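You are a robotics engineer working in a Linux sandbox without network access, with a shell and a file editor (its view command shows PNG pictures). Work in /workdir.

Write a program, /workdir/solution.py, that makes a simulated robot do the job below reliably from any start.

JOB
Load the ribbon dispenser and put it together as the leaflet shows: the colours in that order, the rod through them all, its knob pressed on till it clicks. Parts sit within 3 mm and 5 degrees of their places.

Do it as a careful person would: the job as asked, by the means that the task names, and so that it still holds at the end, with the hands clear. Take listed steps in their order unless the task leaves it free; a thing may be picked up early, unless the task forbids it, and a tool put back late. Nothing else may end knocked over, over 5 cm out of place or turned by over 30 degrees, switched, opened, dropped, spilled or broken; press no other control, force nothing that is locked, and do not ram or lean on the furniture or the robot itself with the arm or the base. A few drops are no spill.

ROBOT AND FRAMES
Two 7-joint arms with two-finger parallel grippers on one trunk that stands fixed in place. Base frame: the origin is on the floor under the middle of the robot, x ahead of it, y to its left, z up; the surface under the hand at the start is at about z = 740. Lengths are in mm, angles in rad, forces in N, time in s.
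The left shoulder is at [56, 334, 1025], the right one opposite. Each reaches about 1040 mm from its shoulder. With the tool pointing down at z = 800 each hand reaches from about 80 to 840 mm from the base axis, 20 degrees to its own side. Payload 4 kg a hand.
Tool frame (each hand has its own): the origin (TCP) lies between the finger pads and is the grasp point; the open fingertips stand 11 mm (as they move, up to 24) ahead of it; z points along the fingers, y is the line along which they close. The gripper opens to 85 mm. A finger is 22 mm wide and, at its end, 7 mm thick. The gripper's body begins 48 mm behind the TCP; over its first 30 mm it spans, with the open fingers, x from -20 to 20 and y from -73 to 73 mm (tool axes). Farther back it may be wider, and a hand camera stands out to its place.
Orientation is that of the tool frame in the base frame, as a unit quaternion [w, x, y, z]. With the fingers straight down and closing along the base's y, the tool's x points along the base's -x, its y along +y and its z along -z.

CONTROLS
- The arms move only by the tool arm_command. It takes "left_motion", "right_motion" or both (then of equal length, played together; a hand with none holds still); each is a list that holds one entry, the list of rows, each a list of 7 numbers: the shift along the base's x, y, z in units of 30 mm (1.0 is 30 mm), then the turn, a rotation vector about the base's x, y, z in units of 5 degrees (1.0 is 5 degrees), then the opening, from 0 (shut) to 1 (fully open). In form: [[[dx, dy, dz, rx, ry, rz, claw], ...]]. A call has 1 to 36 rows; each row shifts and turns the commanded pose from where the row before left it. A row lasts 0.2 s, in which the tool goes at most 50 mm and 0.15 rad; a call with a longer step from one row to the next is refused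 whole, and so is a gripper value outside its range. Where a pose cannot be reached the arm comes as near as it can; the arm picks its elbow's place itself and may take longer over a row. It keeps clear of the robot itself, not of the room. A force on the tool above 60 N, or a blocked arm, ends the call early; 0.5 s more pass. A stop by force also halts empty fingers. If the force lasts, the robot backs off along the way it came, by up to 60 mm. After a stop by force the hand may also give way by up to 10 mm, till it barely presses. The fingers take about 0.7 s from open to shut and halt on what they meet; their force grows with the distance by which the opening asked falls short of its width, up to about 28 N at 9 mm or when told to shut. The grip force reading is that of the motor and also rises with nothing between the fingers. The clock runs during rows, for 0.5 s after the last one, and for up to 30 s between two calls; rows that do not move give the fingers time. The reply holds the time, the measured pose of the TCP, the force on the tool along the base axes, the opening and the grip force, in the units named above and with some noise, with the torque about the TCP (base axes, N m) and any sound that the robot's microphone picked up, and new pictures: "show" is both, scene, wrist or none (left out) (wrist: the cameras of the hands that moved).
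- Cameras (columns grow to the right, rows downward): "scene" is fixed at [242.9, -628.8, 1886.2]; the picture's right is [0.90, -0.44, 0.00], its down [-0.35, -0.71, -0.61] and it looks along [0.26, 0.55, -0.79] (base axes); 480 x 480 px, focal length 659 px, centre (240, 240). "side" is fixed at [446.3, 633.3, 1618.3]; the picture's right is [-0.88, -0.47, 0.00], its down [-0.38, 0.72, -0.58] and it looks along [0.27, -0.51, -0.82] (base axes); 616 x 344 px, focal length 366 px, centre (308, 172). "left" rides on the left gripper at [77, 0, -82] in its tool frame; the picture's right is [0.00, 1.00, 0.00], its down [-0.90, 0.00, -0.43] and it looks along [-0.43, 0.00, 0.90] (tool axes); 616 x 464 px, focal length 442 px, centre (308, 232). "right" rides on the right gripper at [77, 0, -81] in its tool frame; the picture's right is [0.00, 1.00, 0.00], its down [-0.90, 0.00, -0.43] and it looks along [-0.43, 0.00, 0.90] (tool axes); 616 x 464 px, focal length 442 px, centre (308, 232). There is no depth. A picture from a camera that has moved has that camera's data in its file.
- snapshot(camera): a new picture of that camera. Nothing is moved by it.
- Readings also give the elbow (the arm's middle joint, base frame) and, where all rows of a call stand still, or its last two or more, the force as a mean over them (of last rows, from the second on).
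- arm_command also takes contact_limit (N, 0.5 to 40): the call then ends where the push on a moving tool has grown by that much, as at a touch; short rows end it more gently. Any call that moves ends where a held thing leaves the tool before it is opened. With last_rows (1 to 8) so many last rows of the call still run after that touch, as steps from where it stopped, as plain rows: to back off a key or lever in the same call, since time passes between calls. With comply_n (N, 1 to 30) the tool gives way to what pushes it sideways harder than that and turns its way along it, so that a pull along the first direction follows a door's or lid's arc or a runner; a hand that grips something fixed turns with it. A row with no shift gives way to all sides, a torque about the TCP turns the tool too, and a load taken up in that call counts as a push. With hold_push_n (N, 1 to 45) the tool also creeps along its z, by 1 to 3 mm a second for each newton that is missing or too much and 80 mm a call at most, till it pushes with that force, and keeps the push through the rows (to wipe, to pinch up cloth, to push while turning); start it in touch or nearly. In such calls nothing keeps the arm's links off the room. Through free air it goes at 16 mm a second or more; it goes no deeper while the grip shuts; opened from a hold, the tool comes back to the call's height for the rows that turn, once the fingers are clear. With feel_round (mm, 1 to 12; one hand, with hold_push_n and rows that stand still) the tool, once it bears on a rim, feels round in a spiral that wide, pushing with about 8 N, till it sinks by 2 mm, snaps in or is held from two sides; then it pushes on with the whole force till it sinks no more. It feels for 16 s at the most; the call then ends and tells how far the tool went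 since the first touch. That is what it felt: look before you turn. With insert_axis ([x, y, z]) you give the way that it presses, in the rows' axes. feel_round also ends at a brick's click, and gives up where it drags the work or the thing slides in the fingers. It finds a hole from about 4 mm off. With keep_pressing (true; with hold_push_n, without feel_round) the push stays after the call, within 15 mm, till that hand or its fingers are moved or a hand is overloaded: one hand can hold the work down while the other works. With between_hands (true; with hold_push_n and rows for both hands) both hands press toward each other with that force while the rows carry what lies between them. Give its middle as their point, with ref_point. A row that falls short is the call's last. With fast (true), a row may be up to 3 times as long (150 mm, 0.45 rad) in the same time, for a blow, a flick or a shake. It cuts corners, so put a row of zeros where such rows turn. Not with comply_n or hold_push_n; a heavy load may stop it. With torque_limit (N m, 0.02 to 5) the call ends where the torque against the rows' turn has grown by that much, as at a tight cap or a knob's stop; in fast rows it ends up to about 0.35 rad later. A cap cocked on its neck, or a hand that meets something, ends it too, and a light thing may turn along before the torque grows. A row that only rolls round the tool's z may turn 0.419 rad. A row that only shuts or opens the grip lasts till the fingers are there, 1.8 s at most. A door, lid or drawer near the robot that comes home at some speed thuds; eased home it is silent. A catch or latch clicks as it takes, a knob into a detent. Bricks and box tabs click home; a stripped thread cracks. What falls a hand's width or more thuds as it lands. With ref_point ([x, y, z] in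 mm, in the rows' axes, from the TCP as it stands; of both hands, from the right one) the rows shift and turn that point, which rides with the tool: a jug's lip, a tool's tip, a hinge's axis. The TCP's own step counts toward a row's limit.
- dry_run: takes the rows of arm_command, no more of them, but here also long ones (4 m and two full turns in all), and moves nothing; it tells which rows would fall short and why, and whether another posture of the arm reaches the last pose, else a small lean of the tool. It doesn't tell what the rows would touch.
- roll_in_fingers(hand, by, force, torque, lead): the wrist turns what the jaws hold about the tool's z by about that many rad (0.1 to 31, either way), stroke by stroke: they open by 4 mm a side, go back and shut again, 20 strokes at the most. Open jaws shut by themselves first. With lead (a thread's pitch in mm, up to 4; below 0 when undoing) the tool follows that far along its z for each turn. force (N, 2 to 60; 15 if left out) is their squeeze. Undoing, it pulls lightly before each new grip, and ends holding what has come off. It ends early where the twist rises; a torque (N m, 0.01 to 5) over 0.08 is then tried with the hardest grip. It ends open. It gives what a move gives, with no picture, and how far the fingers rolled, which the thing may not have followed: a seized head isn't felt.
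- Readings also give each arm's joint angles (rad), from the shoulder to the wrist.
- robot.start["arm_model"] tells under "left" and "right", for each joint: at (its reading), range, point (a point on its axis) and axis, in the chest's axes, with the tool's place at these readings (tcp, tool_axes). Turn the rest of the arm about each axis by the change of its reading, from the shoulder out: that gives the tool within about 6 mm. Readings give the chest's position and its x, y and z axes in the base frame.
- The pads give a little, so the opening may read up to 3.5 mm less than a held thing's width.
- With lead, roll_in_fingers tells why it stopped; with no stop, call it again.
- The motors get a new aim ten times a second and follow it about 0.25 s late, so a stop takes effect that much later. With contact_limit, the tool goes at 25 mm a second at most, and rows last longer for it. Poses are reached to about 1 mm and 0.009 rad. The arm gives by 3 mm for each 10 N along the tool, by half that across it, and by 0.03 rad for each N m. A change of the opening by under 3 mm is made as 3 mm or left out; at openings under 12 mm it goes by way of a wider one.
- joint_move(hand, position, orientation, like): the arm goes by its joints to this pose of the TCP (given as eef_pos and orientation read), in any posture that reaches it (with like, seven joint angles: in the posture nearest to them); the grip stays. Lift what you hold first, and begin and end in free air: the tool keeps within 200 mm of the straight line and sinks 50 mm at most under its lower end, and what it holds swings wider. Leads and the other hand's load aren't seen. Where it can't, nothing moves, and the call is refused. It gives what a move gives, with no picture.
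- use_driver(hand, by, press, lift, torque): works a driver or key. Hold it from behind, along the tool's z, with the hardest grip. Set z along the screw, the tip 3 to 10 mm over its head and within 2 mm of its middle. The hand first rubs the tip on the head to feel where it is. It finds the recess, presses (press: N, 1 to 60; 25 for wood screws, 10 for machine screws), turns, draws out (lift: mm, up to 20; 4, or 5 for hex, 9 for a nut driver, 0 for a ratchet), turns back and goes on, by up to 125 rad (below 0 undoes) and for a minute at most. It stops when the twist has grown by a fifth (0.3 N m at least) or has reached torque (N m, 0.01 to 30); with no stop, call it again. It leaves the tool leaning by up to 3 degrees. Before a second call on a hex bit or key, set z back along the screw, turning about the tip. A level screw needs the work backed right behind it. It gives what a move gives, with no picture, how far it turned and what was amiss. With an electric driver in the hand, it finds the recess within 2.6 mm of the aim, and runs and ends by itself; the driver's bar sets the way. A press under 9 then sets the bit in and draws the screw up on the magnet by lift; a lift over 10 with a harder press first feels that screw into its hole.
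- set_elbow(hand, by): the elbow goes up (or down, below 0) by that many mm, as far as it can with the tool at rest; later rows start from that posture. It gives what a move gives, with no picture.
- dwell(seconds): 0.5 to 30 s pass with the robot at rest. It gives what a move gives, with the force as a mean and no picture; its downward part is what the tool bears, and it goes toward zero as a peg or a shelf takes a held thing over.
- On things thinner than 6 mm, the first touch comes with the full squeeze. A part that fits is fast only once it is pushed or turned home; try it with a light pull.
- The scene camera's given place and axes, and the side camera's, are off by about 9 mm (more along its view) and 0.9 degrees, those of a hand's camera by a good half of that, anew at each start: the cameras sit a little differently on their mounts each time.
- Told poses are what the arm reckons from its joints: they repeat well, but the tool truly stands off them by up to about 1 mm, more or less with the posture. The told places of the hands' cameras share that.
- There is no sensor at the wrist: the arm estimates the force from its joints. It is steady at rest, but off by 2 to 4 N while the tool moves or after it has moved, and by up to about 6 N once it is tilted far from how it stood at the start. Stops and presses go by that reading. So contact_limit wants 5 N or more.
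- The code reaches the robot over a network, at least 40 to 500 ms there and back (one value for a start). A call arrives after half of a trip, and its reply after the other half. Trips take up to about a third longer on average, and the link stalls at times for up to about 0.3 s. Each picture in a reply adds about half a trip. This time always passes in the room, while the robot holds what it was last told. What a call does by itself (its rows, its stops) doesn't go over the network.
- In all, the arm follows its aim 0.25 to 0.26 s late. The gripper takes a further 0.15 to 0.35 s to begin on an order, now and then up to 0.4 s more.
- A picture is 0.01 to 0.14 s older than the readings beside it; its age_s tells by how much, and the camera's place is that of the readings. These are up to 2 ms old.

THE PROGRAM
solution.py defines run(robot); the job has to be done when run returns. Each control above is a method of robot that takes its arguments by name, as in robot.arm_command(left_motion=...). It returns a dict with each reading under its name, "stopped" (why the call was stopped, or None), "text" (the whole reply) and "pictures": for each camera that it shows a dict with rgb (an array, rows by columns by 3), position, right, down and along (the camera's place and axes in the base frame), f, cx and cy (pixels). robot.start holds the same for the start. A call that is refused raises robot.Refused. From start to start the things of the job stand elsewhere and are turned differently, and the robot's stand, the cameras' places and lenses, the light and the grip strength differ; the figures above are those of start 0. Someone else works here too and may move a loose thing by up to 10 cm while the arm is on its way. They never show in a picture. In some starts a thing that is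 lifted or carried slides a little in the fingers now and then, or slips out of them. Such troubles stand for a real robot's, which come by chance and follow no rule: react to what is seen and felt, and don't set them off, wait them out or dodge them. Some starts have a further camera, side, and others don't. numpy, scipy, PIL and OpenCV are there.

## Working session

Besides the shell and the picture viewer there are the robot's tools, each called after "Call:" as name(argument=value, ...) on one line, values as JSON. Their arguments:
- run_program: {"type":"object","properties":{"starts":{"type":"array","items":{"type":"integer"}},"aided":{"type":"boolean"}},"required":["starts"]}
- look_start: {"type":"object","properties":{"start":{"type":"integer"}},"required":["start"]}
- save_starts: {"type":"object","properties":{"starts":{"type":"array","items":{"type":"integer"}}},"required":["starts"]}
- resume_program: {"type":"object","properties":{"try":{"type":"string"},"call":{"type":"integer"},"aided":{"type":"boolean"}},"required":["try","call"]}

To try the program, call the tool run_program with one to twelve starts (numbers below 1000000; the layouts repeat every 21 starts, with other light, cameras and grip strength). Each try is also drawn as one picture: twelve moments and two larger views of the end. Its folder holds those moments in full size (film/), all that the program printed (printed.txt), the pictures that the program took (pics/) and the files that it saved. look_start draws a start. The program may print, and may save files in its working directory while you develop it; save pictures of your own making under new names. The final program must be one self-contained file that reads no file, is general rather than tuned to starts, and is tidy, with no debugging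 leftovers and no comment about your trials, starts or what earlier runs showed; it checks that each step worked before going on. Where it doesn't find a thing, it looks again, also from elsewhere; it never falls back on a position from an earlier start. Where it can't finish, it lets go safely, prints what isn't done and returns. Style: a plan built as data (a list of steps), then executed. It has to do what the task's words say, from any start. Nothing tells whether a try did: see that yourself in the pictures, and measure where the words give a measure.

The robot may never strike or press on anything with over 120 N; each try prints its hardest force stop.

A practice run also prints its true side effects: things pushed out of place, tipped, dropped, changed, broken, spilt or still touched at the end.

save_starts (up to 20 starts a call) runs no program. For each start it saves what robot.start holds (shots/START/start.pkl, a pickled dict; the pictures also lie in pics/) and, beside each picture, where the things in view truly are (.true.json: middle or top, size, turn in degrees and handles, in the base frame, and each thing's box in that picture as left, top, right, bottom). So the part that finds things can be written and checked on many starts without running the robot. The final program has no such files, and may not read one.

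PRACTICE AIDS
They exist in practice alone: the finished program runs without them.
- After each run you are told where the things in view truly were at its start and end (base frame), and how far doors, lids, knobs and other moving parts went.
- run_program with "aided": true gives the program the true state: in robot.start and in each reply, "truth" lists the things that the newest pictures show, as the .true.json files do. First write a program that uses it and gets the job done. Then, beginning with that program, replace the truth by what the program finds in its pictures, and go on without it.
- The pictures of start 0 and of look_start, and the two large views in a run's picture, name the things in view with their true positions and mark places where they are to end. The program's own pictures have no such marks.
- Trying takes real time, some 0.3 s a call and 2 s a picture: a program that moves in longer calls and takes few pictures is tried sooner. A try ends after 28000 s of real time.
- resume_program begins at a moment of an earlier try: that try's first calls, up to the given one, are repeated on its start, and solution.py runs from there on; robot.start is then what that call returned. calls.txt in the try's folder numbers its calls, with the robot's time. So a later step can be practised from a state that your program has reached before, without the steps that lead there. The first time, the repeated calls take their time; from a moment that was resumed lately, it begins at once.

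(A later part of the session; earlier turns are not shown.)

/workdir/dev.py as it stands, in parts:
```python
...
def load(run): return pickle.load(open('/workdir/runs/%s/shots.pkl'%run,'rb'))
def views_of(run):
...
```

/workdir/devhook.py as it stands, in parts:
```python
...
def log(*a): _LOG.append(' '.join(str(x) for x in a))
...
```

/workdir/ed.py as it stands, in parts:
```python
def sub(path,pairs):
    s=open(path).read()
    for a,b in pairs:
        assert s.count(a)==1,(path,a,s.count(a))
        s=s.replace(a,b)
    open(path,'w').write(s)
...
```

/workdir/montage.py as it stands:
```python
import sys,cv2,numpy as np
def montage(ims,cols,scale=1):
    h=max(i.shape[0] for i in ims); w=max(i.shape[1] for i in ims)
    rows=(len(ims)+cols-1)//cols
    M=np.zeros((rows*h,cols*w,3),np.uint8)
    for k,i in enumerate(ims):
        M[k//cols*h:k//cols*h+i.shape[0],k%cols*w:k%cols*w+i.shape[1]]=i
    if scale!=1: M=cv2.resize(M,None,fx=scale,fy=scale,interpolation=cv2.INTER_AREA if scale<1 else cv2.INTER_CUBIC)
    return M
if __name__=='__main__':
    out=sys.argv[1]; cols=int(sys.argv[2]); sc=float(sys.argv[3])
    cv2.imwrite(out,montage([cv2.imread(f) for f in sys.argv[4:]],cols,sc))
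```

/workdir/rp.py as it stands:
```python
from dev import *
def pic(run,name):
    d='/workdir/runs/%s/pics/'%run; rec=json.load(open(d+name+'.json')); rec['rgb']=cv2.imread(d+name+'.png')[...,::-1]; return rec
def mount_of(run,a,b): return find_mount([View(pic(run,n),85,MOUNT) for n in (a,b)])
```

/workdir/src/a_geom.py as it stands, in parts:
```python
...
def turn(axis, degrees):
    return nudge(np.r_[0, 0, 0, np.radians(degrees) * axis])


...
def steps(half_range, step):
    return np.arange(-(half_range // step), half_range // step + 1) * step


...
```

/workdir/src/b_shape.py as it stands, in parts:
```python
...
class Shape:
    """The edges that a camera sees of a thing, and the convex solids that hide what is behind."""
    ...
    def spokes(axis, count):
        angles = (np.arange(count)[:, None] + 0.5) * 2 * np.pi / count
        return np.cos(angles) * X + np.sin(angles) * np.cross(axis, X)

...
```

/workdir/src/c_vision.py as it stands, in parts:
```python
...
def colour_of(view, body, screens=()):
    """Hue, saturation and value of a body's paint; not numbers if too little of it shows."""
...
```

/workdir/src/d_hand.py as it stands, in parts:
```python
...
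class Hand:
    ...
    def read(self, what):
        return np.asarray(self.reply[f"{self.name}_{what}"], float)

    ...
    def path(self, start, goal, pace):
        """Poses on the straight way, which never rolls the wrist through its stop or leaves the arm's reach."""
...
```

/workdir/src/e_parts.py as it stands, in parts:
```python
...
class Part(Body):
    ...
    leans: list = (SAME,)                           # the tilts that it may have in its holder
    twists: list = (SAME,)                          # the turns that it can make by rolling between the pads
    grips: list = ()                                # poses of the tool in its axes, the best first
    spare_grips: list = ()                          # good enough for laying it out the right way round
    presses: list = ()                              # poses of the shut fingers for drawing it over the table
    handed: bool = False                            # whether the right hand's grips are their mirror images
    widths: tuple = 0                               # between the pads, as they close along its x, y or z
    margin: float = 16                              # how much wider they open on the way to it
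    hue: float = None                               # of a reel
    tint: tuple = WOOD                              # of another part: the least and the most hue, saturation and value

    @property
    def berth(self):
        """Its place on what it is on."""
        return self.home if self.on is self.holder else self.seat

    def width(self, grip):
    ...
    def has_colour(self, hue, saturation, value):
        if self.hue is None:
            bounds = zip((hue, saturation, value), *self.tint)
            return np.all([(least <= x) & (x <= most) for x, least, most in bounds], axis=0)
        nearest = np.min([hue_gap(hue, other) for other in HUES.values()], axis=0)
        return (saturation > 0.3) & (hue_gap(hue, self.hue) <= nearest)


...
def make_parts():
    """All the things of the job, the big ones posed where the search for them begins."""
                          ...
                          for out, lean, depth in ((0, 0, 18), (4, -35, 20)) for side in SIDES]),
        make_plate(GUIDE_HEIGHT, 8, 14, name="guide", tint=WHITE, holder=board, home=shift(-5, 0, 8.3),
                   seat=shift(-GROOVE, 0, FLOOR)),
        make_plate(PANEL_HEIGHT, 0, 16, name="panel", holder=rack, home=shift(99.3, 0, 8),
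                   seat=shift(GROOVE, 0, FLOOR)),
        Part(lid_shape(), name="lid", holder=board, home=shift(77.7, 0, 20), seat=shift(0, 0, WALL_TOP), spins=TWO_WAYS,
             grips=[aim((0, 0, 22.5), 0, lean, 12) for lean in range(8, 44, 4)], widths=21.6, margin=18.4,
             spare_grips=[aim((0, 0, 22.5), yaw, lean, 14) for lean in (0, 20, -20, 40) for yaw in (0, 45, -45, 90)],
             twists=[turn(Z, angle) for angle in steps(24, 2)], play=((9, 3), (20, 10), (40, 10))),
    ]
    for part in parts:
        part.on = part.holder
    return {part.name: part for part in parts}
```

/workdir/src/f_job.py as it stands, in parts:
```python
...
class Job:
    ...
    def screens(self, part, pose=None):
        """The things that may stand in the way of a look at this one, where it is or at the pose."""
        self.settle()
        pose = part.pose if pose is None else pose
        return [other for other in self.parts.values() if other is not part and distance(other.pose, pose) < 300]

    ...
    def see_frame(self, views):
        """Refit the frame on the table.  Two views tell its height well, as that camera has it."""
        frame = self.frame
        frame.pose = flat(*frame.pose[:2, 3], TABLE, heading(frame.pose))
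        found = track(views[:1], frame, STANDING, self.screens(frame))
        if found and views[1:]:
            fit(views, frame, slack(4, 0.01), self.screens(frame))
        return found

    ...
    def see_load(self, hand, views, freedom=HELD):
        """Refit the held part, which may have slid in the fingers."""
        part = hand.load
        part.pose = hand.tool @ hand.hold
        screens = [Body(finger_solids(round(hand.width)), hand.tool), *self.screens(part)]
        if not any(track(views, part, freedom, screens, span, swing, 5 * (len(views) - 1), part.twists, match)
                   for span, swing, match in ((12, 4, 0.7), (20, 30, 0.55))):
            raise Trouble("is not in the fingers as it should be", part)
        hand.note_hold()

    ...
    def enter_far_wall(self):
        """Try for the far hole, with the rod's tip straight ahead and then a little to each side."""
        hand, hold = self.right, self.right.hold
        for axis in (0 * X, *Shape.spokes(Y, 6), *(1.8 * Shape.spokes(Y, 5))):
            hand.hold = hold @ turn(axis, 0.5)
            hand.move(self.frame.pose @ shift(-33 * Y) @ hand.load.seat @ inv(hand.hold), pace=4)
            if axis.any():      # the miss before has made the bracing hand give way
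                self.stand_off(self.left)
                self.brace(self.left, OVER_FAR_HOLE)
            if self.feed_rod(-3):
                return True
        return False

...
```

View /workdir/v/m.jpg

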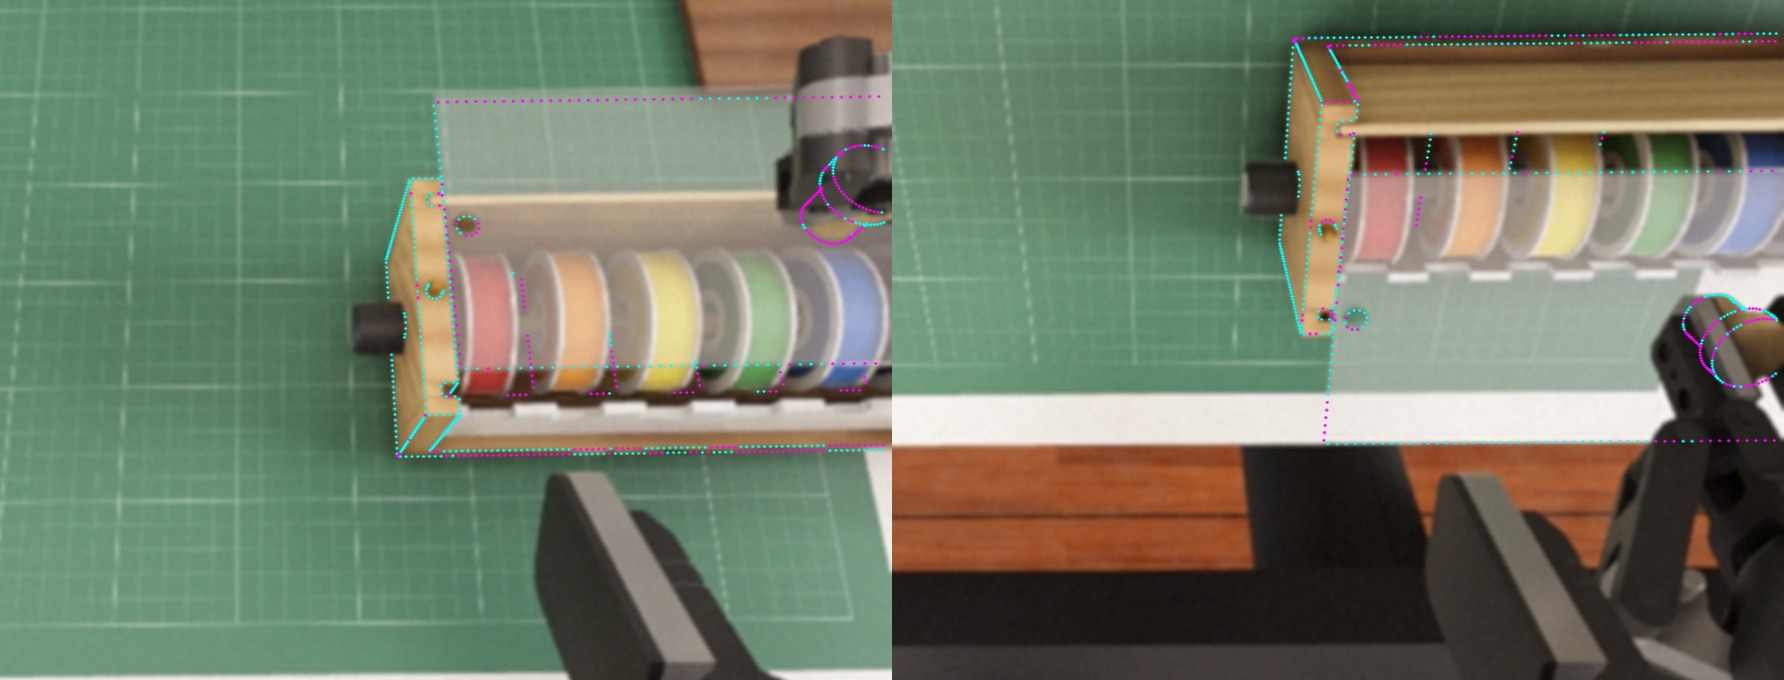

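```bash
cd /workdir && cat > t32.py <<'E'
import glob,re,collections,numpy as np
D=collections.defaultdict(list)
for d in sorted(glob.glob('runs/03[1236]*')+glob.glob('runs/04[129]*')):
    step='';last={}; L=open(d+'/log.txt').read().split('\n'); held=False
    for i,l in enumerate(L):
        if l.startswith('=='): step=l[3:].split(' (')[0]
        m=re.match(r'  fit (p\d+) (.*?) (OK|FAIL) m([\d.]+) n(\d+)',l)
        if m and 'recover' not in step:
            name='reel' if 'reel' in m[2] else m[2]; s=re.sub(r'load the .*','load',step)
            if m[3]=='FAIL' and re.match(r'  fit %s %s'%(m[1],re.escape(m[2])),L[i+1]): continue
            D[s[:14],name,m[3]].append((float(m[4]),d[5:].replace('_start','_')+m[1]))
for k in sorted(D):
    v=sorted(D[k],reverse=k[2]=='FAIL'); print(*k,len(v),'med %.2f'%v[len(v)//2][0],*['%.2f %s'%x for x in v[:3]],sep=' ')
E
python t32.py
```

```text
draw the rack  rack OK 58 med 0.97 0.85 036_14p52 0.86 036_16p60 0.87 041_4p60
find the parts ? OK 126 med 0.90 0.79 041_4p7 0.81 041_4p6 0.81 042_1p6
lay the knob o knob OK 80 med 0.90 0.76 049_1050p36 0.78 036_17p32 0.81 031_8p36
load frame FAIL 8 med 0.29 0.38 041_1p20 0.36 042_5p14 0.36 041_5p14
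load frame OK 479 med 0.89 0.66 041_4p36 0.69 031_11p26 0.70 041_4p37
load reel OK 740 med 0.86 0.58 041_4p30 0.66 041_4p26 0.74 036_20p16
press the knob frame FAIL 2 med 0.24 0.38 036_19p40 0.24 042_1p49
press the knob frame OK 75 med 0.91 0.80 032_28p35 0.80 036_15p44 0.80 049_1012p36
press the knob knob FAIL 1 med 0.29 0.29 036_11p43
press the knob knob OK 132 med 0.84 0.59 033_11p38 0.59 042_9p49 0.60 042_9p53
put the lid on frame OK 78 med 0.76 0.65 032_28p54 0.65 049_1012p54 0.65 049_1012p58
put the lid on lid FAIL 1 med 0.17 0.17 036_17p76
put the lid on lid OK 115 med 0.80 0.60 049_1012p56 0.62 049_1012p58 0.63 032_29p51
put the rack b rack OK 56 med 0.98 0.87 036_16p71 0.88 032_26p139 0.88 041_4p67
ready the left ? OK 42 med 0.98 0.97 031_11p4 0.97 032_27p4 0.97 032_29p4
ready the righ ? OK 42 med 0.99 0.97 031_10p2 0.97 031_9p2 0.97 033_7p2
slot in the ba frame FAIL 3 med 0.30 0.40 041_6p59 0.30 042_2p56 0.22 042_5p56
slot in the ba frame OK 113 med 0.90 0.71 036_18p69 0.75 036_16p70 0.78 042_5p62
slot in the ba panel FAIL 3 med 0.53 0.55 032_26p127 0.53 032_26p119 0.35 032_26p49
slot in the ba panel OK 184 med 0.90 0.56 031_13p64 0.56 036_14p115 0.57 032_26p123
slot in the gu frame FAIL 2 med 0.28 0.28 042_9p68 0.28 041_4p52
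slot in the gu frame OK 103 med 0.81 0.70 036_11p63 0.70 036_15p62 0.72 041_4p58
slot in the gu guide FAIL 1 med 0.38 0.38 031_9p54
slot in the gu guide OK 218 med 0.95 0.59 033_11p84 0.60 033_11p95 0.68 036_20p50
stand the fram frame FAIL 4 med 0.10 0.15 036_11p8 0.11 041_6p8 0.10 042_2p8
stand the fram frame OK 87 med 0.93 0.82 041_4p8 0.86 049_1012p8 0.86 049_1020p8
thread the rod frame FAIL 2 med 0.15 0.36 041_6p40 0.15 041_4p40
thread the rod frame OK 78 med 0.87 0.69 036_20p34 0.73 032_29p30 0.73 036_15p36
thread the rod rod OK 121 med 0.97 0.72 036_19p31 0.77 041_6p44 0.87 042_2p41
```

```bash
cd /workdir && grep -n -E "fit p(119|121|123|125|127|129) |TROUBLE" runs/032_start26/log.txt | cut -c1-170 | tail -16; grep -E "fit p(62|64|66) " runs/031_start13/log.txt | cut -c1-170;  grep -E "fit p(113|115|117) " runs/036_start14/log.txt | cut -c1-170; python montage.py v/m.jpg 4 0.7 runs/032_start26/f{118,119}.jpg runs/031_start13/f06{3,4}.jpg runs/036_start14/f11{4,5}.jpg runs/041_start4/f030.jpg runs/033_start11/f038.jpg
```

```text
661:  fit p119 panel FAIL m0.53 n181 [534.23  -8.81 808.46   0.18   0.06   1.  ] moved [-0. -0.  0.  0.  0.  0.]
662:!! TROUBLE the panel is not in the fingers as it should be
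672:  fit p121 frame OK m0.89 n478 [497.84 -10.25 740.05  -0.04   0.01   0.73] moved [ 0.59 -0.81  0.05 -0.04  0.01 -0.08]
673:  fit p121 panel FAIL m0.54 n371 [532.73  -9.31 830.46   0.18   0.06   1.  ] moved [ 0. -0. -0.  0.  0.  0.]
674:  fit p121 panel OK m0.60 n374 [532.55 -12.23 832.69 -10.37   0.07   0.67] moved [ -0.24  -2.91   2.24 -10.55   0.1   -0.33]
680:  fit p123 frame OK m0.90 n480 [497.56 -10.09 739.93  -0.03   0.02   0.74] moved [ 0.01 -0.4  -0.07 -0.03  0.02  0.01]
681:  fit p123 panel FAIL m0.57 n379 [534.41  -9.92 832.72   0.11   0.05   0.58] moved [0. 0. 0. 0. 0. 0.]
682:  fit p123 panel OK m0.57 n379 [534.54  -8.61 830.13   3.68   0.21   1.24] moved [ 0.15  1.31 -2.59  3.57  0.14  0.66]
688:  fit p125 frame OK m0.87 n481 [497.5   -9.93 739.96  -0.03   0.01   0.74] moved [-0.08 -0.14 -0.04 -0.03  0.01 -0.01]
689:  fit p125 panel FAIL m0.62 n379 [535.25  -9.78 831.39   0.01   0.02   0.64] moved [-0.  0.  0. -0. -0. -0.]
690:  fit p125 panel OK m0.62 n379 [534.77  -9.46 831.6    0.65  -0.05   0.4 ] moved [-0.48  0.32  0.21  0.64 -0.07 -0.24]
701:  fit p127 frame OK m0.96 n413 [497.49  -9.6  739.87  -0.01   0.     0.87] moved [-0.   -0.05 -0.13 -0.01  0.    0.  ]
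702:  fit p127 panel FAIL m0.55 n183 [534.65  -9.66 807.67  -0.01   0.22   0.99] moved [-0. -0.  0. -0. -0. -0.]
703:  fit p127 panel FAIL m0.55 n183 [534.65  -9.66 807.67  -0.01   0.22   0.99] moved [-0. -0.  0. -0. -0. -0.]
704:!! TROUBLE the panel is not in the fingers as it should be
835:!! TROUBLE the lid did not find the pegs
  fit p62 frame OK m0.83 n452 [452.07  -5.26 739.84  -0.     0.02  -0.44] moved [-0.21  0.69 -0.16 -0.    0.02 -0.03]
  fit p62 panel OK m0.82 n579 [500.35  83.67 740.04  -2.15  88.88   2.18] moved [ 0.69  0.25 -0.21  0.01 -1.97 -0.25]
  fit p64 panel OK m0.56 n262 [580.25 -12.6  854.3  -34.78 -35.45 -83.62] moved [ 1.08 -1.27 -1.09  0.83  0.01  0.83]
  fit p66 frame OK m0.92 n455 [452.21  -5.93 740.15  -0.02   0.01  -0.38] moved [ 0.15 -0.66  0.15 -0.02  0.01  0.05]
  fit p66 panel OK m0.89 n361 [490.07  -6.56 833.45  -0.25  -0.1   -0.51] moved [ 0.47 -0.45  2.47 -0.4  -0.18 -0.02]
  fit p115 panel OK m0.56 n233 [546.43  -5.   757.99   0.36  -2.08  -0.3 ] moved [ 0.27  2.89 -0.03  0.   -0.    0.08]
```

View /workdir/v/m.jpg

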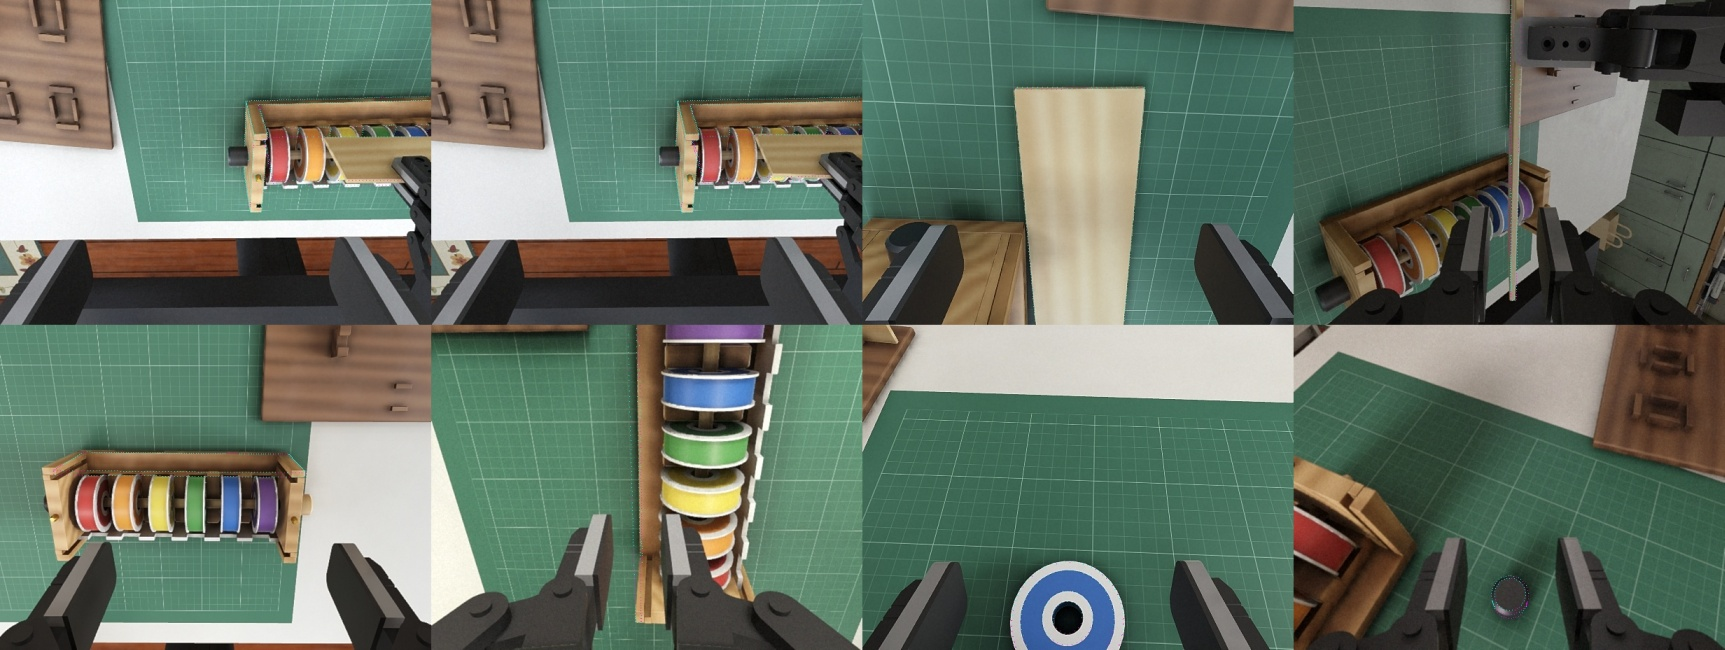

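```bash
cd /workdir && cat > /tmp/e2.py <<'E'
import sys; sys.path.insert(0,'/workdir')
from ed import sub
sub('/workdir/src/f_job.py',[
('STANDING, self.screens(frame))','STANDING, self.screens(frame), needed=0.5)'),
('((12, 4, 0.7), (20, 30, 0.55))','((12, 4, 0.7), (20, 30, part.least_match))'),
('*(1.8 * Shape.spokes(Y, 5))','*(2 * Shape.spokes(Y, 12))')])
sub('/workdir/src/e_parts.py',[
('''    hue: float = None  ''','''    least_match: float = 0.55                       # of a fit while it is held
    hue: float = None  '''),
('''twists=[turn(Z, angle) for angle in steps(24, 2)], play=((9, 3), (20, 10), (40, 10))),''','''twists=[turn(Z, angle) for angle in steps(24, 2)], play=((9, 3), (20, 10), (40, 10)), least_match=0.48),''')])
E
python /tmp/e2.py; cat x3.py x.py
```

```text
import random as _r
_run2=run; _mp=make_plan; _PUSH={}
def _shove(job,side,dx,dy,dyaw):
    hand=job.use(job.left if side>0 else job.right); g=job.frame.pose@aim((20,108*side,71),0,0,24)
    hand.travel(backed(g,30),opening=17); hand.move(g,pace=6,contact_limit=10); hand.grip(0)
    hand.move(shift(dx,dy,0)@about(job.frame.pose,turn(Z,dyaw))@hand.aim,pace=6,pressing=True)
    hand.grip(17); hand.move(shift(0,0,70)@hand.aim,pressing=True); log('SHOVED',side,dx,dy,dyaw)
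def make_plan(job):
    def wrap(name,f):
        def g(*a):
            for k in list(_PUSH):
                if k in name: _shove(job,*_PUSH.pop(k))
            return f(*a)
        return g
    return [(s[0],wrap(s[0],s[1]),*s[2:]) for s in _mp(job)]
def run(robot):
    g=_r.Random(int(np.sum(np.asarray(robot.start['pictures']['scene']['rgb'],np.int64)))+2)
    for k in (g.choice(['orange','green','purple','thread']),g.choice(['press the knob','in the guide','back panel','lid on'])):
        s=-1 if not _PUSH else 1
        _PUSH[k]=(g.choice((1,-1)),round(s*g.uniform(15,50)),round(g.uniform(-45,45)),round(g.uniform(-10,10)))
    for n in [g.choice(list(HUES)),g.choice(['rod','knob','lid','panel'])]:
        DROPS.append([n,round(g.uniform(-0.6,1),2),g.choice((0,1)) if n=='knob' else 0])
    print('PUSH',_PUSH,'DROPS',DROPS)
    _run2(robot)
import random as _r
_run2=run
def run(robot):
    g=_r.Random(int(np.sum(np.asarray(robot.start['pictures']['scene']['rgb'],np.int64)))+1)
    for n in ['guide','guide','panel',g.choice(['frame',g.choice(list(HUES)),'rod','knob','lid'])]:
        DROPS.append([n,round(g.uniform(-0.6,1),2),g.choice((0,1)) if n=='knob' else 0])
    print('DROPS',DROPS)
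    _run2(robot)
```

```bash
cd /workdir && cat > t33.py <<'E'
from rp import *
import re,collections,os
D=collections.defaultdict(list)
for run in sys.argv[2:]:
    V=views_of(run); P=make_parts(); step=''; seen=set()
    for l in open('runs/%s/log.txt'%run):
        if l.startswith('=='): step=l[3:].split(' (')[0]
        m=re.match(r'  fit p(\d+) (\w+ reel) OK',l)
        if m and step.startswith('load') and m[2] not in seen:
            seen.add(m[2]); v=V[int(m[1])]; r=P[m[2]]; r.pose=v.drawn[m[2]]; c=colour_of(v,r)
            D[m[2]].append(((c[0]-r.hue+180)%360-180+r.hue,c[1],bool(r.has_colour(*c)),run))
pickle.dump(D,open(sys.argv[1],'wb'))
E
(python t33.py /tmp/a.pkl $(ls -d runs/049* runs/032* runs/033* | sed 's/runs.//') & python t33.py /tmp/b.pkl $(ls -d runs/036* runs/042* runs/041* runs/031* | sed 's/runs.//'); wait); python - <<'E'
import pickle
A,B=(pickle.load(open('/tmp/%s.pkl'%k,'rb')) for k in 'ab')
for k in A:
    v=sorted(A[k]+B[k]); print(k,len(v),'hue',['%.0f'%x[0] for x in v[:3]+v[-3:]],'minsat %.2f'%min(x[1] for x in v),'bad',[x[3] for x in v if not x[2]])
E
```

```text
red reel 42 hue ['0', '1', '2', '7', '7', '8'] minsat 0.58 bad []
orange reel 42 hue ['29', '29', '29', '36', '36', '37'] minsat 0.60 bad []
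yellow reel 40 hue ['48', '48', '48', '52', '52', '53'] minsat 0.56 bad []
green reel 40 hue ['100', '102', '104', '117', '117', '121'] minsat 0.35 bad []
blue reel 39 hue ['217', '218', '219', '225', '226', '227'] minsat 0.53 bad []
purple reel 39 hue ['268', '268', '268', '285', '287', '289'] minsat 0.35 bad []
```

```bash
cd /workdir && ls && wc -l src/*.py && cat build.py
```

```text
C
L
build.py
dev.py
devhook.py
devtools.py
ed.py
leaf.py
montage.py
old
pics
rp.py
runs
score.py
shots
solution.py
src
src_023
src_024
src_027
src_030
src_031
src_036
src_042
start0
stats.py
sv.py
t1.py
t10.py
t11.py
t12.py
t13.py
t14.py
t15.py
t2.py
t20.py
t21.py
t22.py
t23.py
t24.py
t25.py
t26.py
t27.py
t28.py
t29.py
t3.py
t30.py
t31.py
t32.py
t33.py
t4.py
t5.py
t6.py
t7.py
t8.py
t9.py
t_col.py
t_find.py
t_grips.py
t_w.py
tab.py
v
x.py
x1.py
x2.py
x3.py
x_leaf.py
   88 src/a_geom.py
  279 src/b_shape.py
  273 src/c_vision.py
  197 src/d_hand.py
  114 src/e_parts.py
  638 src/f_job.py
   61 src/g_plan.py
 1650 total
"""build.py [final] | [dev] [resume RUN STEP] [stop STEP]"""
import sys,glob,pickle,zlib,base64
a=sys.argv[1:]
s=''.join(open(f).read() for f in sorted(glob.glob('/workdir/src/*.py')))
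if 'final' not in a:
    s+=open('/workdir/devhook.py').read()
    if 'resume' in a:
        run,step=a[a.index('resume')+1:][:2]
        st=[v for k,v in pickle.load(open('/workdir/runs/%s/dev.pkl'%run,'rb'))['states'].items() if step in k][0]
        if 'as' in a: st=(a[a.index('as')+1],*st[1:])
        s+='RESUME=%r\n'%base64.b64encode(zlib.compress(pickle.dumps(st))).decode(); print('resume',run,'call',st[1],st[0])
    if 'stop' in a: s+='STOP=%r\n'%a[a.index('stop')+1]
    if 'extra' in a: s+=open('/workdir/'+a[a.index('extra')+1]).read()
compile(s,'solution.py','exec'); open('/workdir/solution.py','w').write(s); print(len(s.split('\n')),'lines')
```

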